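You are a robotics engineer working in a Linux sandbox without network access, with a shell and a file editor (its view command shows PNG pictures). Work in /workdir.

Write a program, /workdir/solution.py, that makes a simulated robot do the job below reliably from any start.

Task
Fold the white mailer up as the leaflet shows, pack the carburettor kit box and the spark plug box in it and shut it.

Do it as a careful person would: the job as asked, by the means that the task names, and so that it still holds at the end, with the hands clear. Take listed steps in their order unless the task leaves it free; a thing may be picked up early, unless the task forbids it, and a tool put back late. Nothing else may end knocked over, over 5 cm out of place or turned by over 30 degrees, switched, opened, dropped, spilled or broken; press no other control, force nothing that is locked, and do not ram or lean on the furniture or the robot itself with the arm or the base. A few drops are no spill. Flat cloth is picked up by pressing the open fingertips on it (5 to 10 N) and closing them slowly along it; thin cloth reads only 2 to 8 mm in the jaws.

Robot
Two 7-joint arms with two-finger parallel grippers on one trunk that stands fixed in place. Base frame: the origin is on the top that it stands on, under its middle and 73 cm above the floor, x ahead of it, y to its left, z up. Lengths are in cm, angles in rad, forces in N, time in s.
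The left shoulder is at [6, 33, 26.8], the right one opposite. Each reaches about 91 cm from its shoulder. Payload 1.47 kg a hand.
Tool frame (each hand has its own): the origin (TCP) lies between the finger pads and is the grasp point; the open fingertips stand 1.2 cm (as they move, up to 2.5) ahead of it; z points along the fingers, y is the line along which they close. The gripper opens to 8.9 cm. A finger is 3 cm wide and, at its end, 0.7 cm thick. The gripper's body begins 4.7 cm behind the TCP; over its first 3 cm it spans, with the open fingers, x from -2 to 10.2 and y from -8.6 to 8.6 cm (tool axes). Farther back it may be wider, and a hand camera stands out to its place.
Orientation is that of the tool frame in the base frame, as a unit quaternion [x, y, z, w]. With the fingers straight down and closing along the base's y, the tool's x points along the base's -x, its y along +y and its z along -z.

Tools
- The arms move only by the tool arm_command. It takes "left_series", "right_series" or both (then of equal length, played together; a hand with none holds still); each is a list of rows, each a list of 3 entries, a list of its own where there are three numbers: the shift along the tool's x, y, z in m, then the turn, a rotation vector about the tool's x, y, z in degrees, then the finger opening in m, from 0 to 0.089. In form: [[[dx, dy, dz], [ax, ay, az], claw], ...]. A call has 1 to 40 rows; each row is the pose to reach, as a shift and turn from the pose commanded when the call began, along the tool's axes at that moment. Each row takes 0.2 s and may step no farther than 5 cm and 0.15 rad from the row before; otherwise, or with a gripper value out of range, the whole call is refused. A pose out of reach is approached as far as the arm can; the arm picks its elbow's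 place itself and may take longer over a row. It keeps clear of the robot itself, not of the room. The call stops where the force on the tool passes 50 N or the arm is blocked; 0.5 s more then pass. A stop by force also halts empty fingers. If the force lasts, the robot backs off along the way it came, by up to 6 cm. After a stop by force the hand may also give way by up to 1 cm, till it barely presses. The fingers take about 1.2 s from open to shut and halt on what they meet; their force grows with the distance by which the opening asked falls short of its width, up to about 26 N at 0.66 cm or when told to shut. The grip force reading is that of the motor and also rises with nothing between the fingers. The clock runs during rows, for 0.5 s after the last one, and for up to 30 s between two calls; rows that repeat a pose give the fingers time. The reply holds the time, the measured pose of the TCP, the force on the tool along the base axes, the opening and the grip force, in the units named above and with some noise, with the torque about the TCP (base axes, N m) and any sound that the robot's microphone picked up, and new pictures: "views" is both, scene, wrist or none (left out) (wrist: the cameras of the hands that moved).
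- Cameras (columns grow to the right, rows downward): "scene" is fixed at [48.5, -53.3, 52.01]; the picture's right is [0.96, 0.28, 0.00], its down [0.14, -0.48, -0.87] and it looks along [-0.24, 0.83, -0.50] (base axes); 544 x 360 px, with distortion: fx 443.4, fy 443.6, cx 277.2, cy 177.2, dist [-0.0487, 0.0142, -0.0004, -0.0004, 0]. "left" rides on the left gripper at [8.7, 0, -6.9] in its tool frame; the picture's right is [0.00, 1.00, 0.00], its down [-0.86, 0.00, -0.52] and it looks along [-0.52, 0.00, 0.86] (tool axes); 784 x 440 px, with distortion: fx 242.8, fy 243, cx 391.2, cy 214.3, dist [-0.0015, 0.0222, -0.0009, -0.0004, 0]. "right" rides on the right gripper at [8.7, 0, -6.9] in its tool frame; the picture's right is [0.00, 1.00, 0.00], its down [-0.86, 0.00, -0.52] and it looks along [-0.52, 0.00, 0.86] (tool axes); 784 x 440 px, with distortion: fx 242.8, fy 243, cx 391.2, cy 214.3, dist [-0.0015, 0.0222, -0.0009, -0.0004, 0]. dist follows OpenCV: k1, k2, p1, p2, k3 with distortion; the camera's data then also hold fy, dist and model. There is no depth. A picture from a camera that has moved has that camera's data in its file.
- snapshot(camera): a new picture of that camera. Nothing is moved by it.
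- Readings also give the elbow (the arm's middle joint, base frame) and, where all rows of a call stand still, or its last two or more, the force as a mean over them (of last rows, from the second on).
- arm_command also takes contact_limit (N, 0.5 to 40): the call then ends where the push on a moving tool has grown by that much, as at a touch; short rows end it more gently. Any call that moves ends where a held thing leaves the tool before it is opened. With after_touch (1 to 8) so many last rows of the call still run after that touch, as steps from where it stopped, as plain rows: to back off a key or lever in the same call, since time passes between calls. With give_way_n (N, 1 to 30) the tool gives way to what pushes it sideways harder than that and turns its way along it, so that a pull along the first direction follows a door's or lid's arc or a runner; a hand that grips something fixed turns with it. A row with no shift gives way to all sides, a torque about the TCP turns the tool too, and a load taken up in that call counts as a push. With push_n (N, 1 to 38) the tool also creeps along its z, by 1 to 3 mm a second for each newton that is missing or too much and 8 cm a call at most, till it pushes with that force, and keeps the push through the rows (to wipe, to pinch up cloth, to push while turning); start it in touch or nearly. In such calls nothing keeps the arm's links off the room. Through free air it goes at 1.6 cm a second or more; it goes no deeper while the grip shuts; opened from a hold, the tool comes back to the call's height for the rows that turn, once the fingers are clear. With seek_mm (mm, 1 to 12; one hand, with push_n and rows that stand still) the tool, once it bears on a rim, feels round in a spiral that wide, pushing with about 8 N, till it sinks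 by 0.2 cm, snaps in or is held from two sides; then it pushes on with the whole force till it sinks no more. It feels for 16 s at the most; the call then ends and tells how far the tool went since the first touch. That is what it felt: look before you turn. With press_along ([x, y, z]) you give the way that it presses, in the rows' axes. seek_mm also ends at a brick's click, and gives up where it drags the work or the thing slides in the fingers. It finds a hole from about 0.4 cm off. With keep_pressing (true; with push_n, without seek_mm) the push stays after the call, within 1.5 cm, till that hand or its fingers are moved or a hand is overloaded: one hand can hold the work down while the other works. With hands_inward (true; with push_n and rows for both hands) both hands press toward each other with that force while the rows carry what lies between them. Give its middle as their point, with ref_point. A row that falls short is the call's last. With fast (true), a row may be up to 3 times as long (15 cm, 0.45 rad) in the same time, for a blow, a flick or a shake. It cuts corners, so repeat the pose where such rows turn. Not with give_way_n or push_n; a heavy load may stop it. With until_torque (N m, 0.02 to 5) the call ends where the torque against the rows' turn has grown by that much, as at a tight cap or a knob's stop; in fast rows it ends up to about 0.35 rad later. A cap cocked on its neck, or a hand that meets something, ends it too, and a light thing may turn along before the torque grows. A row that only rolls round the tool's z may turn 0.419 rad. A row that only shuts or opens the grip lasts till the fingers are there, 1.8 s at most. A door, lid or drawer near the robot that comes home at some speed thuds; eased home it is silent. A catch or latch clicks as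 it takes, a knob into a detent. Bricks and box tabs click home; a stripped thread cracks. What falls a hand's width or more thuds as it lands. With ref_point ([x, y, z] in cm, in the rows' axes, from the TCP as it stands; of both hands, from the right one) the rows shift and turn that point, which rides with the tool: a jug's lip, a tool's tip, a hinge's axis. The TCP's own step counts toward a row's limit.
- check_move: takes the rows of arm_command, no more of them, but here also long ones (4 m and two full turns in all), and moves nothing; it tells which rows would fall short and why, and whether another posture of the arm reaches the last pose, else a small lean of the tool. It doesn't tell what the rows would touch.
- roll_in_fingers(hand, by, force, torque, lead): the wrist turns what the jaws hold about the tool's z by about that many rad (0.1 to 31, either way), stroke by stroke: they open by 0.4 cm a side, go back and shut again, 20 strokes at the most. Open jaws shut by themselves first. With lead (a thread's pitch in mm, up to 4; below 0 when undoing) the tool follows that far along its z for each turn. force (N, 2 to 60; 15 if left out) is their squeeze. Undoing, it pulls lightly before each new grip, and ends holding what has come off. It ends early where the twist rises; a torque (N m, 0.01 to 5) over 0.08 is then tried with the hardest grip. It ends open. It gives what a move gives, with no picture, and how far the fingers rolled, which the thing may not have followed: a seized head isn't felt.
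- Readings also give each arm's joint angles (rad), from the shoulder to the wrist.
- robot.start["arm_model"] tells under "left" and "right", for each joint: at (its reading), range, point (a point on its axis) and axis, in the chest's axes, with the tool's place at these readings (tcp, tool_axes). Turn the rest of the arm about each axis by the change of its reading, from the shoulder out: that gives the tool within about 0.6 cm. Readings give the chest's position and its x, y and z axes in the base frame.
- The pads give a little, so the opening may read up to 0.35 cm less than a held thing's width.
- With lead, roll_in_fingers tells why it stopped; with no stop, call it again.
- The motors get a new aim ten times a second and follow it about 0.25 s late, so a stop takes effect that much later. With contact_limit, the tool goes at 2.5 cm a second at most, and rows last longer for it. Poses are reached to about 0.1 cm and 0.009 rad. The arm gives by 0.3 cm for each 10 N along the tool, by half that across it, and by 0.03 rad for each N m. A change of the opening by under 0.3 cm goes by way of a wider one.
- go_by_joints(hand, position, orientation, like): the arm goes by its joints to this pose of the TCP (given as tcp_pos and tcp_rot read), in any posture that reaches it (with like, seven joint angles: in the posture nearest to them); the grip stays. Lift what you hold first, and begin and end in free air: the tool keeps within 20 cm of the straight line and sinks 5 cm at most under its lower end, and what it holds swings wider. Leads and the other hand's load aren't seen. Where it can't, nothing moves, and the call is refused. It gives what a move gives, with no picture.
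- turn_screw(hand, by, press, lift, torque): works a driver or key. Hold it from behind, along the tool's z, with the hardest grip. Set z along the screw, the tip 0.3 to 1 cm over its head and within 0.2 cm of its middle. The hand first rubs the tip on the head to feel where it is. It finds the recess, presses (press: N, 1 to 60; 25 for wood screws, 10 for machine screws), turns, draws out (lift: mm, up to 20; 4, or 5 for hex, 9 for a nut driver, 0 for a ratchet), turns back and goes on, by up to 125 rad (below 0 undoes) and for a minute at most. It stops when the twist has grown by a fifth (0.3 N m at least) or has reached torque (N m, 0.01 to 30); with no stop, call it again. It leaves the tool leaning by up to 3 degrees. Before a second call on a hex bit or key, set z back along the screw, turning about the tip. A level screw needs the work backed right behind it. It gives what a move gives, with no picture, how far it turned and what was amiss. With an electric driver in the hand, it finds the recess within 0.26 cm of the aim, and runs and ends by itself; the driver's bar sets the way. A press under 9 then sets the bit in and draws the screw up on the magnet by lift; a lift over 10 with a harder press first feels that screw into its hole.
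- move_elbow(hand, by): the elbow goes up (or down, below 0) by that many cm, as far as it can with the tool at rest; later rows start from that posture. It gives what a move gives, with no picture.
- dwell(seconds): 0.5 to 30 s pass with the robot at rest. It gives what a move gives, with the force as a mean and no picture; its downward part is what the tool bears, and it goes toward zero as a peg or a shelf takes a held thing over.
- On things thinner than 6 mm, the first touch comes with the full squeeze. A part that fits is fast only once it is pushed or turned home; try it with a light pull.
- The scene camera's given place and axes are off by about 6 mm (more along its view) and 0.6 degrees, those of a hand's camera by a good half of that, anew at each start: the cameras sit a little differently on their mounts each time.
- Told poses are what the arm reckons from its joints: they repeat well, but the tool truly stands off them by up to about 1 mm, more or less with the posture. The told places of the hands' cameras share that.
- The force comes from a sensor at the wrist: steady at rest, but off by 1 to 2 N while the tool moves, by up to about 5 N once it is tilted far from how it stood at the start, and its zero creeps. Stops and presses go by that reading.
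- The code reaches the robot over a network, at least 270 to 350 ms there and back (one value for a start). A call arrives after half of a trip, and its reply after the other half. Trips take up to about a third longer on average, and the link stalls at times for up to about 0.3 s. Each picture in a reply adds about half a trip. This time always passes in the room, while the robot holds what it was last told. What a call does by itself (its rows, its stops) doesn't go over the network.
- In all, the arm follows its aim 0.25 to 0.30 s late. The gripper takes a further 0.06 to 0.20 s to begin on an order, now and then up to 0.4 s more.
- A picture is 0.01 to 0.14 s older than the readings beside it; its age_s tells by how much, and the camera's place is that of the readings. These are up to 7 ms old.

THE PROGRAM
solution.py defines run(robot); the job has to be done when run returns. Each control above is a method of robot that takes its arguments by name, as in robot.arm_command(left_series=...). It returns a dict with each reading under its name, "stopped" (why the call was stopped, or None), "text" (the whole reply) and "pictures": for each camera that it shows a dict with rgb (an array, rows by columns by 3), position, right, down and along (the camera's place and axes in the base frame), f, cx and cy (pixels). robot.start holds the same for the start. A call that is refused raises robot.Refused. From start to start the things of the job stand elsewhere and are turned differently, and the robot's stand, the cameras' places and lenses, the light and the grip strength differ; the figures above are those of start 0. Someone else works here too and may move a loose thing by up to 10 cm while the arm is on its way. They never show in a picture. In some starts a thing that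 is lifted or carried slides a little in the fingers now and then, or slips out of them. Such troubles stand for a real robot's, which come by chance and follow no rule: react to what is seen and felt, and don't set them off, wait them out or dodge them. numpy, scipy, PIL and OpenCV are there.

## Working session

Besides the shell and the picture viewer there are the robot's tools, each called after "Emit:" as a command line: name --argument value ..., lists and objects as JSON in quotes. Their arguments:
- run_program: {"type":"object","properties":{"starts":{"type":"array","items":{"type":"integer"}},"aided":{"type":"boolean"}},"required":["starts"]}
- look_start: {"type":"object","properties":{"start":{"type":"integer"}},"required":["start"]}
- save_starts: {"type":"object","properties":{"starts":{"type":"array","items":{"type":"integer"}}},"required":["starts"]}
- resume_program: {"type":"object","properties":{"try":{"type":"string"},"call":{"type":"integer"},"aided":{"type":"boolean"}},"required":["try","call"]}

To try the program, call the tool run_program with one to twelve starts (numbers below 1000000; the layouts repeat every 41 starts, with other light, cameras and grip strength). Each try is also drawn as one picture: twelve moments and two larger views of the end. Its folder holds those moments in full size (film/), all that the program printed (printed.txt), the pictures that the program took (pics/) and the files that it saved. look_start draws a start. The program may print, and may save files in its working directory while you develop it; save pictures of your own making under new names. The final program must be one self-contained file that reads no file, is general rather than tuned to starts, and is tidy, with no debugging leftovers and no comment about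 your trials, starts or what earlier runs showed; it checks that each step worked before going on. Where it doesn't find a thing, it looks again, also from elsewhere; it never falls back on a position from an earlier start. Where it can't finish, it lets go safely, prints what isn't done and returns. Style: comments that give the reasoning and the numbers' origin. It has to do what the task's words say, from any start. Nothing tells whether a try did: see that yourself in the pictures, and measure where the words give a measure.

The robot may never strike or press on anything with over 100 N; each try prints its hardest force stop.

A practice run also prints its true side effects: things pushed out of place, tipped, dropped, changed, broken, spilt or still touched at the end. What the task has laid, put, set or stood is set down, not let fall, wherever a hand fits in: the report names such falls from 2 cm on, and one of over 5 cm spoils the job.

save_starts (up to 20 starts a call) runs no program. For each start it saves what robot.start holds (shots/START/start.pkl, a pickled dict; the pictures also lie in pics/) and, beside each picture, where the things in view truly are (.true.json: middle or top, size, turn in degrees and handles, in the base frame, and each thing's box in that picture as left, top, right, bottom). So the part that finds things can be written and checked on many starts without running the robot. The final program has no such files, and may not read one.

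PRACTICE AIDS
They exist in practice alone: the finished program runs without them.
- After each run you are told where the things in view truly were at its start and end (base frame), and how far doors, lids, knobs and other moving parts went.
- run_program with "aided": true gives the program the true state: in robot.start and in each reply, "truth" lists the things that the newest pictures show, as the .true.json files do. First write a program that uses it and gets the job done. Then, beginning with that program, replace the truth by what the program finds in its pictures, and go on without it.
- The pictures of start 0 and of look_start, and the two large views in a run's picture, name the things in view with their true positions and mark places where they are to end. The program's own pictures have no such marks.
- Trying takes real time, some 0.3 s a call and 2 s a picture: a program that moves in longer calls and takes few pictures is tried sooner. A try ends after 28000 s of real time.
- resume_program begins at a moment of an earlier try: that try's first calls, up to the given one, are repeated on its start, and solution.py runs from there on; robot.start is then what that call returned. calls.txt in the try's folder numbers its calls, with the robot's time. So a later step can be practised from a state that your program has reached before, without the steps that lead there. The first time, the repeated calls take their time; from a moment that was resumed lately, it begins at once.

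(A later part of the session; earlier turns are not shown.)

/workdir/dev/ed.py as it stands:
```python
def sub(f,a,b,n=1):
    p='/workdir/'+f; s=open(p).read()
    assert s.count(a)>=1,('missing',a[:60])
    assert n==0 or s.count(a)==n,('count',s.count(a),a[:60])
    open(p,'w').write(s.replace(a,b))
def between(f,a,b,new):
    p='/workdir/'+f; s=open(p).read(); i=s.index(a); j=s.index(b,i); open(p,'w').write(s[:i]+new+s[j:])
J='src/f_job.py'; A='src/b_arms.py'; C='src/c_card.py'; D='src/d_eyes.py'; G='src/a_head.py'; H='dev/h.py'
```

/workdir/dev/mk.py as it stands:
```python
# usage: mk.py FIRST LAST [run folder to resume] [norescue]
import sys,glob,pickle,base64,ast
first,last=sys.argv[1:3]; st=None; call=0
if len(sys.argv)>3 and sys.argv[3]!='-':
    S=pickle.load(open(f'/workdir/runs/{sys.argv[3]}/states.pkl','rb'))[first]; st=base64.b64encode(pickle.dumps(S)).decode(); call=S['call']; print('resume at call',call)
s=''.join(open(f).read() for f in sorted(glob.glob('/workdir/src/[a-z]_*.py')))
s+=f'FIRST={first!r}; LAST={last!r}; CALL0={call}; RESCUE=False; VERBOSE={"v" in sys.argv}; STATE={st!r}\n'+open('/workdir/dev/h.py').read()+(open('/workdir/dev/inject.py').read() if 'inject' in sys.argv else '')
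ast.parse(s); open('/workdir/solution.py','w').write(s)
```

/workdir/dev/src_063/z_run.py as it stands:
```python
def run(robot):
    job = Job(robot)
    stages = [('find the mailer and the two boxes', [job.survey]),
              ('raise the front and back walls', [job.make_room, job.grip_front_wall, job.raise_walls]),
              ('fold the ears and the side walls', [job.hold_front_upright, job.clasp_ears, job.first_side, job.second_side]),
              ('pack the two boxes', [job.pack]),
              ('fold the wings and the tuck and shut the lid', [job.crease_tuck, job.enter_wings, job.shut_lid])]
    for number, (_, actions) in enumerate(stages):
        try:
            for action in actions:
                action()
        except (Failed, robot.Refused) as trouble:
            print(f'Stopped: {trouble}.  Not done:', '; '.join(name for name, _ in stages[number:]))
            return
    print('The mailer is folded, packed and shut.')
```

```bash
cd /workdir; sed -n 1,400p src/f_job.py
```

```text
# ---------------------------------------------------------------- the job

# Where the mailer is worked on.  A hand needs some 24 cm from its own column, and the lid must
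# clear the pole, so the mailer is slid and turned between the steps.
HAND_OVER = Frame(25, 4, 95)                                # either hand reaches the front wall
SPREAD = Frame(27, 12, 160)                                 # the back wall is creased here
WORK = {1: Frame(26, -3, 67), -1: Frame(26.5, 1, 112)}      # each side is rolled here
SQUARE = Frame(27, 0, 90)                                   # both hands reach the lid's wings
SHUT = Frame(27, -4, 90)                                    # the left hand gets behind the box
# Spots beside all that, for a carton that lies in the way or too near a column.
PARKING = {1: [(26, y) for y in (38, 44, 50, 56, 62)], -1: [(26, -34)]}

PRY_V = -5              # the front wall is pried beside its notch, across from the hand's own side
FLAP_U = 2              # the side flaps are pushed here, where the hand clears the lid
SLACK = 2               # the fingers open this much wider than a carton
TOUCH = 8               # N; a descent ends on anything that it meets with this force


class Job:
    def __init__(self, robot):
        self.arms = Arms(robot)
        self.go = self.arms.go
        self.errors = {hand: np.zeros(6) for hand in SIDE}
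        self.mailer = None
        self.views = []         # the pictures of the last look
        self.cartons = {}
        self.blocked = []       # poses that a hand did not get to, and does not try again

    # ------------------------------------------------------------ looking

    def view(self, hand):
        picture = self.arms.robot.snapshot(camera=hand)['pictures'][hand]
        return View(hand, picture, self.arms.capsules(hand), self.errors[hand])

    def look(self, *hands, loose=(), thorough=False):
        """Measure the mailer, and its `loose` folds, from where the hands are.  If it is not as
        expected, try other folds and places ever farther off."""
        views = self.views = [self.view(hand) for hand in hands]

        def fitted(start):
            return refine(views, refine(views, start, loose), loose, widest=0.4)

        def refolded():
            return [best.bent({name: best.folds.get(name, 0) + by}) for name in loose for by in (-40, -25, -12, 12, 25, 40)]

        best = fitted(self.mailer)
        for starts in (refolded, lambda: search_places(views, self.mailer, 2.8, 8, 0.7),
                       lambda: search_places(views, self.mailer, 13.2, 40, 1.2), refolded):
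            if best.support > 0.5 and not thorough:
                break
            best = max([best, *map(fitted, starts())], key=lambda fit: fit.support + 0.03 * (fit is best))
        need(best.support > 0.35, 'the mailer is not to be seen as it should be')
        self.mailer = best
        return best

    def home(self, *hands, opening=None):
        for hand in hands:
            self.arms.travel(hand, HOME[hand]._replace(claw=opening))

    def survey(self):
        """Find the blank and the cartons.  The blank's known outline, seen from three sides and
        heights, also shows how each camera truly sits."""
        for _ in range(3):
            self.home(LEFT, RIGHT, opening=8.9)
            views = [self.view(hand) for hand in SIDE]
            for hand, side in SIDE.items():
                for place, axes in (((30, 9 + 5 * side, 13), tool(0)),
                                    ((27, 9 + side, 20), tool(-90 * side, 20, 90 * side)),
                                    ((32, 9 - side, 14), tool(180, 31, 0))):
                    self.go(hand, Pose(np.array(place, float), axes, None), WAIT)
                    views.append(self.view(hand))
                self.home(hand)
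            if self.find_blank(views):
                break
        else:
            raise Failed('the flat mailer is not to be found')
        for kind in (CARBURETTOR_KIT, SPARK_PLUG):
            self.cartons[kind] = find_carton(views, kind) or self.seek_carton(kind)

    def find_blank(self, views):
        def fitted(guess):
            for error in self.errors.values():
                error[:] = 0
            guess = search_places(views[2:], guess, 2.1, 6, 0.7)[0]
            return refine(views, refine(views, guess, calibrate=True), calibrate=True, widest=0.5)

        guesses = search_places(views[3::3], Mailer(22, 10, 90, {}), 26, 180, 2.0)
        self.mailer = fitted(max(guesses, key=lambda guess: fitted(guess).support))
        # If the blank was moved meanwhile, the pictures disagree.
        agree = [refine([view], self.mailer, widest=0.3) for view in views[2:]]
        return self.mailer.support > 0.6 and all(fit.support > 0.5 and fit.near(self.mailer, 0.5, 1.5) for fit in agree)

    def seek_carton(self, kind):
        """Look for a carton from above each side of the bench, and from behind each column."""
        for x, y, camera, lean in ((30, 36, 0, 0), (34, 20, 0, 10), (30, 20, 180, 31), (32, 46, 150, 31), (26, 56, 30, 10), (20, 60, 100, 15)):
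            for hand, side in SIDE.items():
                if y > 50 and side < 0:
                    continue
                self.arms.travel(hand, Pose(np.array([x, side * y, 24.0]), tool(side * camera, lean, side * camera + 180 * (camera > 0)), 8.9))
                carton = find_carton([self.view(hand)], kind)
                self.home(hand)
                if carton:
                    return carton
        raise Failed(f'the {kind.name} is not to be found')

    # ------------------------------------------------------------ holding and letting go

    def is_blocked(self, pose):
        return any(np.linalg.norm(pose.p - other.p) < 1 and np.abs(pose.R - other.R).max() < 0.1 for other in self.blocked)

    def pinches(self, hand, thickness=2 * CARD):
        return -0.15 < self.arms.opening(hand) - thickness < 0.4

    def take_hold(self, what, hands, grip, wide, away, thickness=2 * CARD, loose=()):
        """Look from `away` cm before a part of the mailer, then grip it.  `grip(side, opening)`
        gives the pose on the mailer as last seen."""
        def both(way, **options):
            return self.arms.together({hand: way(SIDE[hand]) for hand in hands}, **options)

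        planned = self.mailer
        both(lambda side: [backed(grip(side, wide), away), WAIT])
        need(self.look(LEFT, RIGHT, loose=loose).near(planned, 3, 10), 'the mailer has been moved')
        both(lambda side: [backed(grip(side, wide), 5.5)])
        need(both(lambda side: [grip(side, wide)], contact_limit=TOUCH), f'a finger ran into {what}')
        both(lambda side: [WAIT, grip(side, 0), WAIT, WAIT])
        need(all(self.pinches(hand, thickness) for hand in hands), f'the fingers missed {what}')

    def let_go(self, hand, opening, away=9):
        self.go(hand, claw(opening), WAIT, WAIT, backed(self.arms.aim[hand], away)._replace(claw=None))

    def carry(self, hand, panel, *goals):
        """Move the holding hand so that the mailer goes through these states."""
        self.go(hand, *[self.mailer.riding(panel, self.arms.aim[hand], goal) for goal in goals])
        self.mailer = goals[-1]

    def slide(self, hand, frame):
        self.carry(hand, 'floor', *[self.mailer.at(step) for step in self.mailer.way_to(frame)])

    def bend(self, hand, panel, angle):
        self.carry(hand, panel, *[self.mailer.bent({panel: a}) for a in steps(self.mailer.folds[panel], angle, 7)])

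    def withdraw(self):
        """Wherever the hands are, set down what they carry, open them and draw them back."""
        for hand in SIDE:
            pose, opening = self.arms.pose(hand), self.arms.opening(hand)
            self.arms.aim[hand] = pose._replace(claw=self.arms.aim[hand].claw)
            with suppress(Failed):
                if self.arms.aim[hand].claw == 0 and opening > 1.7:
                    self.go(hand, Pose(np.r_[pose.p[:2], 2.7], None, None), contact_limit=3)
            with suppress(Failed):
                if pose.p[2] < 20:
                    self.let_go(hand, min(8.9, opening + 2))
                    self.go(hand, raised(self.arms.aim[hand], max(0, 18 - self.arms.aim[hand].p[2])))
        self.home(LEFT, RIGHT, opening=8.9)

    # ------------------------------------------------------------ the cartons

    @staticmethod
    def carton_grip(carton, camera, lean, u, height=0.0, opening=0):
        """Across the carton's width at u, leaning toward its +u end.  The fingers' lowest
        corner stays clear of the blank, which may lie beside it."""
        tips = [u, 0, carton.lift + 0.4 + 1.5 * sin(lean) + height]
        return carton.pose(tips, tool(camera, lean, 0), max(opening, carton.width), opening)

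    @staticmethod
    def carton_way(carton, goal):
        """Straight out from beside the columns first."""
        out = Frame(max(carton.o[0], 24), carton.o[1], carton.yaw)
        return [carton.at(frame) for frame in [carton] + carton.way_to(out) + out.way_to(goal)]

    @staticmethod
    def clear_of_clutter(pose, carton):
        """Things up to 9 cm high stand about the back of the bench (x < 14) beyond the left
        column (y > 43), though not within some 7 cm of a carton's middle.  This is how far a
        hand keeps from where they could be."""
        corners = np.array([[14, max(43, carton.o[1] + 7), 9], [min(14, carton.o[0] - 8), 43, 9]])
        return min(((end - corners) * [1, -1, 1]).max(1).min() - radius for *ends, radius in hand_capsules(pose) for end in ends)

    def plan_move(self, carton, goals, grips, enough=0.25):
        """The hand, the carton's end, the grip and the goal with which a move is easiest."""
        best = (-np.inf,)
        # More than 20 cm into the other half, the other arm is in the way.
        hands = [HAND[side] for side in sorted(HAND, key=lambda side: -side * carton.o[1])
                 if min(side * place.o[1] for place in [carton] + goals) > -20]
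        for hand, grip, end in itertools.product(hands, grips, (0, 180)):
            start = carton.changed([0, 0, end])
            model, low = self.arms.model[hand], self.carton_grip(start, *grip, 0, carton.width + SLACK)
            pick = [backed(raised(low, 2.5), 10), raised(low, 2.5), low]
            if self.is_blocked(low):
                continue
            room = 0.13 + min(self.clear_of_clutter(pose, carton) for pose in pick) / 25
            if min(room, model.ease(*pick)) <= best[0]:
                continue
            for goal in goals:
                ease = min(room, model.ease(*pick, *[self.carton_grip(place, *grip, 2) for place in self.carton_way(start, goal)[::-7][::-1]]))
                if ease > best[0]:
                    best = (ease, hand, start, grip, goal)
                if ease > enough:
                    return best
        return best

    def pick(self, kind, plan):
        """Take hold of a carton as `plan(carton)` says; look first, as it may have been moved."""
        for _ in range(5):
            ease, hand, carton, grip, goal = plan(self.cartons[kind])
            need(ease > -0.05, f'the {kind.name} is out of reach')
            wide = carton.width + SLACK
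            above = self.carton_grip(carton, *grip, 2.5, wide)
            self.arms.travel(hand, backed(raised(above, 3), 10)._replace(claw=8.9))
            self.go(hand, backed(above, 7)._replace(claw=8.9), WAIT)
            seen = find_carton([self.view(hand)], kind, carton)
            if seen and abs(wrap(seen.yaw - carton.yaw)) > 90:
                seen = seen.changed([0, 0, 180])
            if seen and seen.near(carton, 1.5, 12):
                carton = seen
                low = self.carton_grip(carton, *grip, 0, wide)
                self.go(hand, claw(wide), WAIT, WAIT)
                if self.go(hand, raised(low, 2.5), low, contact_limit=TOUCH):
                    self.go(hand, WAIT, self.carton_grip(carton, *grip), WAIT, WAIT)
                    if self.holds(hand, carton):
                        return hand, carton, grip, goal
                else:
                    self.blocked.append(low)
                self.go(hand, claw(wide), WAIT)
                seen = None
            self.go(hand, backed(raised(self.arms.aim[hand], 4), 8))
            self.home(hand, opening=8.9)
            self.cartons[kind] = seen or self.seek_carton(kind)
        raise Failed(f'the {kind.name} cannot be gripped')

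    def holds(self, hand, carton):
        return abs(self.arms.opening(hand) - carton.width + 0.1) < 0.55

    def set_down(self, hand, carton, grip):
        """Lower a held carton till it stands, which it does sooner if it slid in the fingers."""
        self.go(hand, self.carton_grip(carton, *grip, -0.25), contact_limit=3)
        self.go(hand, WAIT, claw(carton.width + 1.2), WAIT, WAIT)

    def swept(self):
        """Points on the bench that the blank, or a hand close above the bench, will pass."""
        route = [self.mailer, SPREAD, WORK[-1], WORK[1]]
        flat = self.mailer.edges()[::4]
        tray = flat[flat[:, 0] > -12]
        points = [frame.world(flat if leg == 0 else tray)
                  for leg in range(3) for frame in [route[leg]] + route[leg].way_to(route[leg + 1])]
        points += [self.mailer.world([(u, v, 0) for u in (14, 17) for v in (-8, -5, -2)])]
        points += [frame.world([sided(side, u, v, 0) for u in (-1, 5) for v in (25, 28)]) for side, frame in WORK.items()]
        return np.vstack(points)

    def park(self, kind, obstacles):
        """Shift a carton, just clear of the bench, to a free spot where it is easy to pick."""
        def plan(carton):
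            side = 1 if carton.o[1] > self.mailer.o[1] else -1
            spots = [Frame(x, y, 90 + turn) for x, y in PARKING[side] for turn in (0, -40, 40)]
            free = [spot for spot in spots if carton.at(spot).gaps(obstacles).min() > 2.5]
            # Leaning the wrist away from a column takes the arm out of its tightest bend.
            return self.plan_move(carton, free[:6] or [max(spots, key=lambda spot: carton.at(spot).gaps(obstacles).min())],
                                  [(0, 25, 0), (0, 38, 2.5), (0, 25, 3), (0, 25, -2.5), (0, 12, 0), (180, 20, 0), (180, 45, 2.5)])

        hand, carton, grip, goal = self.pick(kind, plan)
        self.go(hand, *[self.carton_grip(place, *grip, 0.9) for place in self.carton_way(carton, goal)], WAIT)
        need(self.holds(hand, carton), f'the {kind.name} slipped out of the fingers')
        self.cartons[kind] = carton.at(goal)
        self.set_down(hand, carton.at(goal), grip)
        self.go(hand, raised(self.arms.aim[hand], 13))
        self.home(hand, opening=8.9)

    def make_room(self):
        for kind in self.cartons:
            for _ in range(3):
                carton = self.cartons[kind]
                if carton.gaps(self.swept()).min() > 1.5 and self.packing_plan(carton, WORK[-1])[0] > 0.15:
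                    break
                self.park(kind, self.swept())

    @staticmethod
    def packed(kind, tray):
        """The cartons lie side by side across the tray, where the open hand fits between the
        side walls, and leave the walls free for the wings and the tuck."""
        return Carton(*tray.world([-0.6, 1.9 if kind == CARBURETTOR_KIT else -3.7, 0])[:2], tray.yaw, kind, 2 * CARD)

    def packing_plan(self, carton, tray):
        # With less lean the hand meets the lid, with more the front wall.
        return self.plan_move(carton, [self.packed(carton.kind, tray)], [(0, 28, -1), (0, 18, -1)])

    def pack(self):
        for _ in range(5):
            self.arms.together({hand: [self.mailer.pose(sided(side, 3, 11.5, 15), tool(0, 8, 0), 6), WAIT] for hand, side in SIDE.items()})
            self.look(LEFT, RIGHT)
            missing = [kind for kind in self.cartons if not any(self.lies_inside(view, kind) for view in self.views)]
            self.home(LEFT, RIGHT)
            if not missing:
                return
            self.restore(WORK[-1])
            self.put_in(missing[0])
        raise Failed('a box does not get into the mailer')

    def put_in(self, kind):
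        if self.packing_plan(self.cartons[kind], self.mailer)[0] < 0.1:
            self.park(kind, self.mailer.world(self.mailer.edges()))
        hand, carton, grip, goal = self.pick(kind, lambda carton: self.packing_plan(carton, self.mailer))
        # The carton travels low, in case it slips.  It rises beside the tray, in front of the
        # wings, and goes over the side wall with 2 cm to spare.
        side = np.sign(self.mailer.local(carton.o)[1])
        beside = carton.at(Frame(*self.mailer.world(sided(side, 4, 19, 0))[:2], goal.yaw))
        self.go(hand, *[self.carton_grip(place, *grip, 2.8) for place in self.carton_way(carton, beside)], WAIT)
        for _ in range(3):
            tray = self.look(LEFT, RIGHT)
            carton = self.packed(kind, tray)
            need(self.holds(hand, carton), f'the {kind.name} slipped out of the fingers')
            self.go(hand, self.carton_grip(beside, *grip, 8.6), self.carton_grip(carton, *grip, 8.3), self.carton_grip(carton, *grip, 7))
            if self.go(hand, self.carton_grip(carton, *grip, 2), contact_limit=TOUCH):
                self.set_down(hand, carton, grip)
                self.go(hand, backed(self.arms.aim[hand], 12))
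                self.go(hand, self.mailer.pose(sided(SIDE[hand], 3, 11.5, 15), tool(0, 8, 0), 6))
                return
            self.go(hand, self.carton_grip(carton, *grip, 8.3), self.carton_grip(beside, *grip, 8.6), WAIT)
        self.go(hand, self.carton_grip(beside, *grip, 2.8), contact_limit=3)
        raise Failed(f'the {kind.name} does not go down into the mailer')

    def lies_inside(self, view, kind):
        """Whether the carton's colour shows low down between the tray's walls."""
        spots = np.stack(np.meshgrid(np.arange(-4.5, 4.6, 0.25), np.arange(-8, 8.1, 0.25), [kind.size[2] + 2 * CARD]), -1).reshape(-1, 3)
        spots = self.mailer.world(spots[~self.mailer.hides(spots, units(self.mailer.local(view.eye) - spots))])
        area = view.sample(np.float32(coloured(view, kind)), view.project(spots[view.sees(spots)])).sum() * 0.25 ** 2
        return area > 2.0

    # ------------------------------------------------------------ the front and back walls

    def push_on(self, hand, direction):
        return self.mailer.R.T @ self.arms.force(hand) @ direction

    def press(self, hand, u, v, axes, force):
        """Hold a flat panel down with shut fingers.  The arm gives about 1 cm for 30 N, and also
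        sideways; that is made up for, as a fingertip that slides under load jams."""
        at = self.mailer.pose
        tips = np.array([u, v, 2 * CARD + tip_reach(axes, Z)])
        self.go(hand, at(tips + 3 * Z, axes), WAIT)
        need(self.go(hand, at(tips + 0.7 * Z, axes), WAIT, WAIT, contact_limit=TOUCH), 'something lies on the card')
        idle, tips = self.arms.force(hand), tips - 0.35 * Z
        for _ in range(5):
            self.go(hand, at(tips, axes), WAIT, WAIT, step=0.3)
            felt = (self.arms.force(hand) - idle) @ self.mailer.R
            if felt[2] > force - 4:
                return
            tips = tips + [*np.clip(0.03 * felt[:2], -0.2, 0.2), -min(0.45, (force - felt[2]) / 30)]
        raise Failed('the card cannot be held down')

    def outer_pad(self, side, point, lean):
        """The pad of the outer of two open fingers at a point before the front wall's edge."""
        return self.mailer.pose(point - 1.6 * slope(-lean), rot(Y, lean) @ tool(-90 * side), 3.2)

    def pry(self, side, height, first_lean, plan):
        """Push the pad against the front wall's cut edge and take the edge up by friction.
        `plan` lists the wall's angle, the hand's lean and the push along the wall."""
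        hand, hinge, radius, angle, lean = HAND[side], sided(side, HALF_DEPTH, PRY_V, height), 5.7, 0, first_lean
        self.go(hand, *[self.outer_pad(side, sided(side, 12.6, PRY_V, z), lean) for z in (3, 0.7)], WAIT, WAIT)
        idle = self.arms.force(hand) @ self.mailer.R
        self.go(hand, self.outer_pad(side, sided(side, 12.6, PRY_V, height), lean), WAIT,
                self.outer_pad(side, hinge + radius * X, lean), WAIT, WAIT, step=0.3)
        for new_angle, new_lean, push in plan:
            excess = self.push_on(hand, slope(angle)) - idle @ slope(angle) - push
            new_radius = min(6.2, radius + np.clip(0.05 * excess, -0.25, 0.25))
            self.go(hand, *[self.outer_pad(side, hinge + np.interp(f, [0, 0.5], [radius, new_radius]) * slope(angle + (new_angle - angle) * f),
                                           lean + (new_lean - lean) * f) for f in (0.25, 0.5, 0.75, 1)], step=0.7)
            angle, lean, radius = new_angle, new_lean, new_radius

    def front_grip(self, fold, v, lean=0, opening=0, side=1):
        """A hand on the front wall, 3.4 cm deep, leaning toward its own side."""
        return self.mailer.bent({'front': fold}).pinch('front', sided(side, HALF_DEPTH + 2.9, v, CARD),
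                                                       rot(Y, 90) @ tool(-90 * side, lean, 90 * side), opening)

    def plan_prying(self):
        """The side whose hand pries, and how the other presses, in line with the push, so that
        the arms do not meet.  An upright press is the firmest, so those come first."""
        best = (-np.inf,)
        for side in HAND:
            prying = [self.outer_pad(side, sided(side, 15, PRY_V, 12), 6), self.outer_pad(side, sided(side, 11, PRY_V, 0), 6),
                      self.front_grip(50, PRY_V, 0, 3, side)]
            reach = self.arms.model[HAND[side]].ease(*prying)
            for (lean, toward), camera in itertools.product(((10, 180), (20, 180), (20, 225), (20, 250), (30, 225), (30, 250),
                                                             (30, 275), (20, 275), (20, 100)), (90, 270)):
                hold = sided(side, -2.5, PRY_V, 0), tool(camera * side, lean, toward * side)
                low, high = (self.mailer.pose(hold[0] + z * Z, hold[1]) for z in (1, 12))
                ease = min(reach, self.arms.model[HAND[-side]].ease(high, low),
                           *[self.arms.gap_between({HAND[side]: a, HAND[-side]: b}) / 25 for a, b in zip(prying, (high, low, low))])
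                if ease > best[0] and not self.is_blocked(high):
                    best = (ease, side, *hold)
                if best[0] > 0.15:
                    return best
        return best

    def pry_front_wall(self):
        """Flat card cannot be pinched: one hand holds the floor down, the other pries.  Gives
        the hand that then has the wall."""
        planned = self.mailer
        ease, side, hold, axes = self.plan_prying()
        need(ease > -0.1, 'the front wall is out of reach')
        hand, holder = HAND[side], HAND[-side]
        self.blocked.append(planned.pose(hold + 12 * Z, axes))
```

```bash
cd /workdir; sed -n 401,800p src/f_job.py; cat src/z_run.py; tail -3 dev/ed.py
```

```text
        self.arms.travel(holder, self.blocked[-1])
        self.arms.travel(hand, self.outer_pad(side, sided(side, 15, PRY_V, 12), 6))
        self.press(holder, *hold[:2], axes, 28)
        self.blocked.pop()
        need(self.look(LEFT, RIGHT).near(planned, 1.5, 8), 'the mailer has been moved')
        # The first lift leaves the edge high enough for the fingertip to get under it.
        self.pry(side, 0.05, 6, [(6, 6, 11), (16, 6, 11), (26, 6, 11)])
        self.go(hand, *[self.outer_pad(side, sided(side, u, PRY_V, 1.6), lean) for u, lean in ((11.2, 10), (12.6, 15))])
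        self.pry(side, 0.25, 15, [(7, 18, 9), (17, 30, 8), (30, 42, 5)])
        self.go(hand, self.outer_pad(side, sided(side, HALF_DEPTH, PRY_V, CARD) + 4.6 * slope(36), 45),
                self.front_grip(50, PRY_V, 0, 3, side), self.front_grip(50, PRY_V, 0, 0, side), WAIT, step=1)
        need(self.pinches(hand), 'the front wall did not come up')
        self.mailer = self.mailer.bent({'front': 50})
        self.go(holder, raised(self.arms.aim[holder], 12))
        self.home(holder)
        return hand

    def take_front_wall(self, v, lean):
        self.take_hold('the front wall', [LEFT], lambda _, opening: self.front_grip(self.mailer.folds['front'], v, lean, opening),
                       3.2, 8, loose=['front', 'back'] if self.mailer.folds.get('back', 0) > 20 else ['front'])

    def crease_walls(self):
        """A crease springs back by half of its deepest fold.  So the floor is swung right over
        the back wall, which lies on the bench with the lid; laid flat again, it leaves the back
        wall standing at some 70 degrees.  The front wall is overbent likewise."""
        self.slide(LEFT, SPREAD)
        self.go(RIGHT, SPREAD.pose([-17, -17, 16], tool(300, 25, 200), 0), WAIT)
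        mailer = self.look(RIGHT, LEFT)
        need(self.pinches(LEFT) and mailer.near(SPREAD, 3, 10), 'the front wall slipped out of the fingers')
        held, front, back = self.arms.aim[LEFT], mailer.folds['front'], mailer.folds.get('back', 0)

        def swing(start, end):
            # The front wall bends the other way meanwhile, which keeps the hand within reach.
            # Past upright, the hand bears down a little, so that the crease cannot slide away.
            bent = [(a, mailer.bent({'front': np.interp(a, [0, 40, 100, 145], [front, 15, -18, -23])})) for a in steps(start, end, 6)]
            return [raised(mailer.swung(mailer.riding('front', held, state), [-HALF_DEPTH, 0, CARD], -Y, a),
                           np.interp(a, [90, 112, 145], [0, -0.25, 0])) for a, state in bent]

        axes = tool(270, 42, 180)
        self.go(LEFT, WAIT, *swing(0, back))
        self.go(RIGHT, mailer.pose([-15, 1, 8], axes))
        self.press(RIGHT, -10.2, 1, axes, 15)
        self.go(LEFT, *swing(back, 112))
        self.go(RIGHT, mailer.pose([-15, 1, 5], axes), mailer.pose([-24, -8, 14], tool(270, 15, 180)))
        self.home(RIGHT)
        self.go(LEFT, *swing(112, 145))
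        self.arms.dwell(20)
        self.go(LEFT, *swing(145, 0), held)
        self.mailer = mailer.bent({'back': 70})
        self.bend(LEFT, 'front', 112)
        self.arms.dwell(2)
        self.bend(LEFT, 'front', 58)
        need(self.pinches(LEFT), 'the front wall slipped out of the fingers')

    def raise_walls(self):
        # Below 45 degrees there is no room for a finger under the wall.
        if self.mailer.folds.get('front', 0) < 45:
            self.make_room()
            if self.pry_front_wall() == RIGHT:
                # Creased, the wall stays up for the left hand to take over.
                self.slide(RIGHT, HAND_OVER)
                self.bend(RIGHT, 'front', 105)
                self.arms.dwell(2)
                self.bend(RIGHT, 'front', 54)
                self.let_go(RIGHT, 3)
                self.home(RIGHT)
        if not self.pinches(LEFT):
            self.take_front_wall(PRY_V, 0)
        self.crease_walls()
        self.slide(LEFT, WORK[-1])
        self.let_go(LEFT, 3.2, 8)
        self.go(RIGHT, self.lookout(-1), WAIT)
        need(self.look(RIGHT, LEFT, loose=['back', 'front']).folds['back'] > 65, 'the back wall does not stay up')

    def hold_front_upright(self):
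        """The left hand takes the wall's +v end, to leave the -v side to the other hand."""
        self.take_front_wall(5.3, 25)
        if not self.mailer.near(WORK[-1], 1.5, 4):
            self.slide(LEFT, WORK[-1])
        # Past upright, the front wall would be in the way of the side walls' tops.
        self.bend(LEFT, 'front', 90)
        self.bend(LEFT, 'front', 86)
        self.go(RIGHT, self.lookout(-1), WAIT)
        self.look(RIGHT, LEFT, loose=['back'])

    # ------------------------------------------------------------ the ears

    def lookout(self, side):
        """From here a hand sees its side of the mailer, and comes down to it."""
        return self.mailer.pose(sided(side, -3, 20, 13), tool(0, 42, 90 * side))

    def ear_path(self, side, wall, first, last):
        """Shut fingertips push an ear round its crease, 3.4 cm out from it."""
        front = 1 if wall == 'front' else -1
        up, inward = (slope(self.mailer.folds[wall] + a) * [front, 1, 1] for a in (0, 90))
        hinge, path = sided(side, HALF_DEPTH * front, EAR_HINGE, CARD) + 2.6 * up, []
        for angle in np.r_[first, steps(first, last, 13)]:
            # The hand leans outward, and off the lid while it is at the back.
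            axes = rot(Y, np.interp(angle, [50, 110], [10, 25]) * (front < 0)) \
                @ tool(0, np.interp(angle, [65, 140], [50 - 5 * front, 22]), 90 * side)
            along = cos(angle) * side * Y + sin(angle) * inward
            outer = sin(angle) * side * Y - cos(angle) * inward
            path.append(self.mailer.pose(hinge + 3.4 * along + (CARD + tip_reach(axes, outer)) * outer, axes))
        return path

    def fold_ears(self, side, back_fold):
        """Folded nearly flat against its wall, an ear springs back to about square."""
        hand, axes = HAND[side], tool(0, 48, 90 * side)

        def at(u, v, z):
            return self.mailer.pose(sided(side, u, v, z), axes)

        back, front = self.ear_path(side, 'back', -12, back_fold), self.ear_path(side, 'front', -12, 170)
        self.go(hand, at(-9, 18, 4), *back)
        self.arms.dwell(2)
        self.go(hand, *back[-2:5:-1], at(0, 17, 5), at(9, 17, 4), *front)
        self.arms.dwell(2)
        self.go(hand, *front[-2:5:-1], at(FLAP_U, 15, 5))
        self.mailer = self.mailer.bent({('back ear', side): back_fold / 2, ('front ear', side): 85})

    def ear_grip(self, u, z, width=2 * CARD, opening=0):
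        return self.mailer.pose([u, -EAR_HINGE - 0.55 * (width > 1), z], tool(0, 20, 0), width, opening)

    def clasp_ears(self):
        """The right hand pinches both ears of its side at once, the back ear drawn down till the
        back wall is upright.  That holds both walls up and frees the left hand."""
        self.fold_ears(-1, 140)
        ears = [('back ear', -1), ('front ear', -1)]
        self.go(RIGHT, self.lookout(-1), WAIT)
        back = self.look(RIGHT, LEFT, loose=['back'] + ears).folds['back']
        need(back > 63, 'the back wall has sunk back')
        # The ear's tip sinks by 1 cm for each 13 degrees that the wall rises.
        u, z = -1.3, 1.6 + (90 - back) / 13
        self.go(RIGHT, self.mailer.pose([2, -14, 10], tool(0, 20, 0), 5), self.ear_grip(u + 2.5, z + 6, 5, 5), WAIT,
                self.ear_grip(u, z, 5, 5), WAIT, self.ear_grip(u, z), WAIT, WAIT)
        need(self.pinches(RIGHT), 'the ears are not in the fingers')
        sink = (87.5 - back) / 13
        u, z = u + 0.8 * sink, z - sink
        self.go(RIGHT, self.ear_grip(u + 0.1, z - 0.7), WAIT, WAIT, self.ear_grip(u, z - 0.2), WAIT, step=0.25)
        self.mailer = self.mailer.bent({'back': 87, 'front': 87, **dict.fromkeys(ears, 90)})
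        self.let_go(LEFT, 2.5)

    def true_up_walls(self):
        """The side wall's top only fits between the front and back walls if neither leans
        inward, and its tab only latches with the back wall above 82 degrees."""
        for _ in range(4):
            need(self.pinches(RIGHT), 'the ears slipped out of the fingers')
            folds = self.look(LEFT, RIGHT, loose=['back', 'front']).folds
            need(min(folds['back'], folds['front']) > 76, 'an ear slipped out of the fingers')
            steepest = max(folds['back'], folds['front'])
            if steepest < 90 and folds['back'] > 84:
                return
            self.go(RIGHT, raised(self.arms.aim[RIGHT], (steepest - 88.5) / 13), WAIT, WAIT)
        need(steepest < 91 and folds['back'] > 82, 'the front and back walls do not stand upright')

    # ------------------------------------------------------------ the sides

    def raise_flap(self, side):
        """The holding hand tips the mailer by 6 degrees, so that a fingertip gets under the
        flap's end; the fingertip then swings the whole flap upright."""
        hand, holder, axes = HAND[side], HAND[-side], tool(0, 45, 90 * side)
        held = self.arms.aim[holder]

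        def at(v, z):
            return self.mailer.pose(sided(side, FLAP_U, v, z), axes)

        arc = []
        for angle in steps(5, 90, 9):
            under = sided(side, 0, sin(angle), -cos(angle))
            clear = CARD + tip_reach(axes, under)
            arc.append(at(HALF_WIDTH + 11.5 * cos(angle) + clear * sin(angle), CARD + 11.5 * sin(angle) - clear * cos(angle)))
        self.go(hand, at(26, 7), at(25, 1.1))
        self.go(holder, self.mailer.swung(held, sided(side, 0, -12, 0), side * X, 6))
        self.go(hand, at(21, 1.1))
        self.arms.together({hand: arc[:1] * 3, holder: [held]})
        self.go(hand, *arc[1:], *[at(*place) for place in ((9.9, 11), (8.5, 10), (7, 8.95))])

    def jaws(self, side, *rows):
        """A path of the open fingers across a side flap.  Each row: v and z of the inner
        fingertip, then of the outer."""
        def pose(inner, outer):
            apart = outer - inner
            return self.mailer.pose(sided(side, FLAP_U, *(inner + outer) / 2),
                                    tool(0, np.degrees(np.arctan2(-apart[1], apart[0])), 90 * side), np.linalg.norm(apart))

        rows = np.array(rows, float)
        return [pose(row[:2], row[2:]) for a, b in zip(rows, rows[1:])
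                for row in np.linspace(a, b, int(np.abs(b - a).max() / 0.7) + 2)[1:]]

    def roll_flap(self, side):
        """The fingers come astride the flap.  The outer one keeps the outer wall upright while
        the inner one rolls the rest over the ears and down."""
        hand, astride = HAND[side], (7, 8.95, 10.5, 5.45)
        if self.is_curled(side):
            self.go(hand, *self.jaws(side, (20, 16, 23.5, 12.5), (20, 13, 23.5, 7), (13, 8.5, 17, 2.5), (9.5, 9.5, 13.5, 4), astride), WAIT)
        else:
            self.raise_flap(side)
            self.go(hand, *self.jaws(side, (7, 8.95, 7.02, 8.93), astride), WAIT, WAIT, WAIT)
        # Should the tab not latch, the flap springs back to this curl.
        self.mailer = self.mailer.bent({('outer', side): 45, ('top', side): 49, ('inner', side): 55})
        self.go(hand, *self.jaws(side, astride, (6, 6.8, 9.6, 3.7), (5.8, 5, 9.55, 3.4), (6.2, 3.2, 9.55, 3.2)))

    def is_curled(self, side):
        return ('inner', side) in self.mailer.folds

    def astride(self, side, z, width, opening=None, u=-2):
        """Astride a side wall with the outer pad on its outer face, leaning off the lid."""
        return self.mailer.pose(sided(side, u, 9.48 - width / 2, z), tool(0, 26, 0), width, opening)

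    def press_top(self, side, width, force, idle):
        """With the fingers this deep, the palm bears on the side wall's top."""
        z = 1.6 - force / 45
        for _ in range(3):
            self.go(HAND[side], self.astride(side, z, width), WAIT, WAIT, step=0.2)
            missing = force - (self.push_on(HAND[side], Z) - idle)
            if missing < 4:
                break
            z -= min(0.5, missing / 24)

    def latch(self, side):
        """Squeeze the inner wall upright, then press the top down till the tab clicks home."""
        hand = HAND[side]
        self.arms.heard = ''
        self.go(hand, self.astride(side, 3, 3.4), self.astride(side, 1.9, 3.4), WAIT, step=1.5)
        idle = self.push_on(hand, Z)
        for _ in range(5):
            self.go(hand, self.astride(side, 1.9, 2.4), WAIT, WAIT)
            self.press_top(side, 2.4, 25, idle)
            self.go(hand, self.astride(side, 1.9, 2.4), WAIT, self.astride(side, 1.9, 1.1), self.astride(side, 1.9, 0.95, 0), WAIT, WAIT, step=0.25)
            self.go(hand, self.astride(side, 1.9, 1.4), WAIT, WAIT)
            self.press_top(side, 1.4, 28, idle)
            self.go(hand, self.astride(side, 2, 0.95, 1.5), WAIT)
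            if 'click' in self.arms.heard:
                self.mailer = self.mailer.bent({(name, side): 90 for name in ('outer', 'top', 'inner', 'front ear', 'back ear')})
                return
        raise Failed(f"the {hand} side wall's tab does not click into its slot")

    def first_side(self):
        self.hold_front_upright()
        self.clasp_ears()
        self.go(LEFT, Pose(np.array([34.0, 24, 20]), tool(330, 10, 90), 0))
        self.slide(RIGHT, WORK[1])
        self.go(LEFT, self.lookout(1), WAIT)
        self.true_up_walls()
        if not self.is_curled(1):
            self.fold_ears(1, 170)
        self.roll_flap(1)
        self.latch(1)
        # The left hand takes over at the finished wall, which now keeps the front and the back up.
        self.go(LEFT, self.astride(1, 2.2, 0.95, 0), WAIT, WAIT)
        self.let_go(RIGHT, 3)
        self.go(RIGHT, Pose(np.array([32.0, -22, 18]), tool(0, 20, 270), 0))
        self.mailer = self.mailer.bent({'front': 86, 'back': 88, ('back ear', -1): 72, ('front ear', -1): 85})

    def take_side_wall(self, u, z):
        self.take_hold('the side wall', [LEFT], lambda side, opening: self.astride(side, z, 0.95, opening, u), 4, 11, 0.85)

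    def restore(self, frame):
        """Slide the tray back to its place if it has been moved."""
        if not self.mailer.near(frame, 2.5, 8):
            self.take_side_wall(2, 3.2)
            self.slide(LEFT, frame)
            self.let_go(LEFT, 3)
            self.home(LEFT)

    def second_side(self):
        if not self.pinches(LEFT, 0.85):
            self.take_side_wall(-2, 2.2)
        self.slide(LEFT, WORK[-1])
        self.go(RIGHT, self.lookout(-1), WAIT)
        self.look(RIGHT, LEFT, loose=['back', 'front', ('back ear', -1), ('front ear', -1)])
        need(self.pinches(LEFT, 0.85), 'the side wall slipped out of the fingers')
        if not self.is_curled(-1):
            # The back ear could not be overbent enough while its wall leant back.
            axes, path = tool(0, 48, -90), self.ear_path(-1, 'back', 60, 170)
            self.go(RIGHT, *[self.mailer.pose(point, axes) for point in ((0, -17, 9), (-1, -15, 3.5))], *path)
            self.arms.dwell(2)
            self.go(RIGHT, *path[-2::-1], self.mailer.pose([FLAP_U, -15, 5], axes))
        self.roll_flap(-1)
        self.latch(-1)
        self.mailer = self.mailer.bent({'front': 85, 'back': 89.5})
        self.arms.together({hand: [self.astride(side, 2.2, 0.95, 4), WAIT, WAIT, backed(self.astride(side, 2.2, 0.95, 4), 12)]
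                            for hand, side in SIDE.items()})

    # ------------------------------------------------------------ the lid

    def tuck_grip(self, opening=0):
        """The right hand pinches the tuck from its -v end."""
        return self.mailer.pinch('tuck', [-25.6, -4.8, CARD], np.column_stack([X, -Z, Y]), opening)

    def crease_tuck(self):
        """The left hand holds the tray, which is too light to stand against the crease."""
        self.take_side_wall(2, 3.2)
        self.slide(LEFT, WORK[-1])
        self.take_hold('the tuck', [RIGHT], lambda _, opening: self.tuck_grip(opening), 3.5, 9)
        # Leaning the lid forward first keeps the hand's camera away from the pole.
        states = [{'lid': a} for a in steps(self.mailer.folds.get('lid', 0), 26, 6)] \
            + [{'back': 90, 'lid': 26 - a / 5, 'tuck': a} for a in steps(self.mailer.folds.get('tuck', 0), 84, 7)] \
            + [{'back': 91, 'lid': 10, 'tuck': a} for a in steps(84, 40, 7)]
        self.carry(RIGHT, 'tuck', *[self.mailer.bent(folds) for folds in states])
        need(self.pinches(RIGHT), 'the tuck slipped out of the fingers')
        self.let_go(RIGHT, 3)
        self.go(RIGHT, HOME[RIGHT]._replace(claw=3.5))
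        self.mailer = self.mailer.bent({'lid': 7, 'tuck': 39})
        self.slide(LEFT, SQUARE)
        self.let_go(LEFT, 3, 8)
        self.home(LEFT, RIGHT, opening=3.5)

    def wing_grip(self, side, opening=0):
        """A hand pinches a wing from the lid's free end, with its camera outward."""
        return self.mailer.pinch(('wing', side), sided(side, -17.85, WING_HINGE + 3.5, CARD),
                                 rot(Y, -90) @ tool(90 * side, 10, 90 * side), opening)

    def carry_by_wings(self, *goals):
        self.arms.together({hand: [self.mailer.riding(('wing', side), self.arms.aim[hand], goal) for goal in goals]
                            for hand, side in SIDE.items()})
        self.mailer = goals[-1]

    def enter_wings(self):
        """Both hands fold their wings a little past square and lower the lid by them, till the
        wings' round edges are between the side walls."""
        self.restore(SQUARE)
        self.take_hold('a wing', [LEFT, RIGHT], self.wing_grip, 3.5, 7, loose=['lid', 'tuck'])
        lid, wing = self.mailer.folds['lid'], self.mailer.folds.get(('wing', 1), 0)

        def state(lid_fold, wing_fold):
            return self.mailer.bent({'lid': lid_fold, ('wing', 1): wing_fold, ('wing', -1): wing_fold, 'tuck': 32})

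        self.carry_by_wings(*[state(np.interp(a, [wing, 96], [lid, 6]), a) for a in steps(wing, 96, 7)],
                            *[state(a, np.interp(a, [30, 45], [96, 92])) for a in steps(6, 45, 5)])
        self.carry_by_wings(*[self.mailer.at(frame) for frame in self.mailer.way_to(SHUT)])
        need(self.pinches(LEFT) and self.pinches(RIGHT), 'a wing slipped out of the fingers')

    def lid_point(self, lid, v=0):
        """On the lid's outer face, 2.5 cm behind the tuck's crease."""
        return self.mailer.bent({'lid': lid}).point_on('lid', [-18.9, v, 0])

    def over_tuck(self, lid, tuck, out=4.5, v=0):
        """The open right hand astride the tuck's crease: one fingertip on the lid, the other
        `out` cm along the tuck.  Closing it folds the tuck with nothing inside the box."""
        rear = self.lid_point(lid, v)
        apart = self.mailer.bent({'lid': lid, 'tuck': tuck}).point_on('tuck', [-21.4 - out, v, 0]) - rear
        axes = rot(Y, np.degrees(np.arctan2(-apart[2], apart[0]))) @ tool(270, 20, 270)
        return backed(self.mailer.pose(rear + apart / 2, axes, np.linalg.norm(apart)), 1.5 * sin(20))

    def thumb(self, lid, width=7):
        """The rear fingertip alone on the lid."""
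        pose = self.mailer.pose(self.lid_point(lid) + slope(-35) * width / 2, rot(Y, 35) @ tool(270, 20, 270), width)
        return backed(pose, 1.5 * sin(20))

    def backstop(self, u, v=0, z=4.5):
        return self.mailer.pose([u, v, z], rot(Y, -8) @ tool(75, 14, 90))

    def shut_lid(self):
        self.enter_wings()
        at = self.mailer.pose
        over = self.over_tuck(44, 32, v=-1.5)
        self.let_go(RIGHT, 1.6, 4)
        self.go(RIGHT, at([8, -15, 14], tool(0, 45, 0), 2), at([4, -10, 20], tool(300, 20, 330), 6.5), backed(over, 4), over, WAIT)
        # Folding the tuck pushes the box backward, so the left hand stands behind it.
        self.let_go(LEFT, 1.6, 4)
        self.go(LEFT, at([8, 17, 14], tool(0, 45, 0), 2), at([-3, 17, 14], tool(50, 5, 45)),
                self.backstop(-9, 9, 11), self.backstop(-8), self.backstop(-6.5), WAIT)
        # The tuck's tip passes behind the front wall at 114 degrees, with the lid near 60.
        self.go(RIGHT, *[self.over_tuck(np.interp(a, [90, 114], [45, 46]), a, v=np.interp(a, [32, 60], [-1.5, 0])) for a in steps(32, 114, 5)], WAIT)
        self.go(RIGHT, *[self.over_tuck(a, np.interp(a, [57, 67], [114, 106]), np.interp(a, [51, 67], [4.5, 2.6])) for a in steps(46, 67, 3)], WAIT)
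        self.go(RIGHT, self.thumb(68, 6), WAIT, *[self.thumb(a) for a in steps(68, 84, 4)], WAIT)
        idle = self.push_on(RIGHT, Z)
        for lid in (89, 92, 95, 97):
            self.go(RIGHT, self.thumb(lid), WAIT, WAIT)
            if self.push_on(RIGHT, Z) - idle > 8:
                break
        self.go(RIGHT, raised(self.thumb(89), 12))
        self.go(LEFT, self.backstop(-8), self.backstop(-9, 9, 11), at([-3, 17, 16], tool(50, 5, 45)), WAIT)
        self.mailer = self.mailer.bent({'lid': 90, 'tuck': 88, ('wing', 1): 89, ('wing', -1): 89})
        shut = self.look(LEFT, RIGHT, loose=['lid']).folds['lid'] > 85
        self.home(LEFT, RIGHT)
        need(shut, 'the lid does not stay shut')




# Each stage can begin with the hands free.  After a mishap the mailer is measured anew, with
# the folds that may have changed, and the stage is begun again.
STAGES = [('find the mailer and the two boxes', Job.survey, None),
          ('raise the front and back walls', Job.raise_walls, ['front', 'back']),
          ('fold the ears and the first side wall', Job.first_side, ['front', 'back']),
          ('fold the second side wall', Job.second_side, ['front', 'back']),
          ('pack the two boxes', Job.pack, []),
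          ('bend the tuck', Job.crease_tuck, ['lid', 'tuck']),
          ('shut the lid with its wings and tuck inside', Job.shut_lid, ['lid', 'tuck', ('wing', 1), ('wing', -1)])]
TRIES = 5


def attempt(job, stage, loose):
    for number in range(TRIES):
        try:
            if number and loose is not None:
                job.look(LEFT, RIGHT, loose=loose, thorough=True)
            stage(job)
            return True
        except (Failed, job.arms.robot.Refused) as trouble:
            print(f'Trouble: {trouble}.')
            with suppress(Failed, job.arms.robot.Refused):
                job.withdraw()
    return False


def run(robot):
    job = Job(robot)
    for number, (_, stage, loose) in enumerate(STAGES):
        if not attempt(job, stage, loose):
            print('Not done:', '; '.join(name for name, _, _ in STAGES[number:]) + '.')
            return
    print('The mailer is folded, packed and shut.')
def between(f,a,b,new):
    p='/workdir/'+f; s=open(p).read(); i=s.index(a); j=s.index(b,i); open(p,'w').write(s[:i]+new+s[j:])
J='src/f_job.py'; A='src/b_arms.py'; C='src/c_card.py'; D='src/d_eyes.py'; G='src/a_head.py'; H='dev/h.py'
```

```bash
cd /workdir; python dev/mk.py survey shut_lid; ls runs | tail -5
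```

```text
063_start32
063_start35
063_start40
063_start6
063_start8
```

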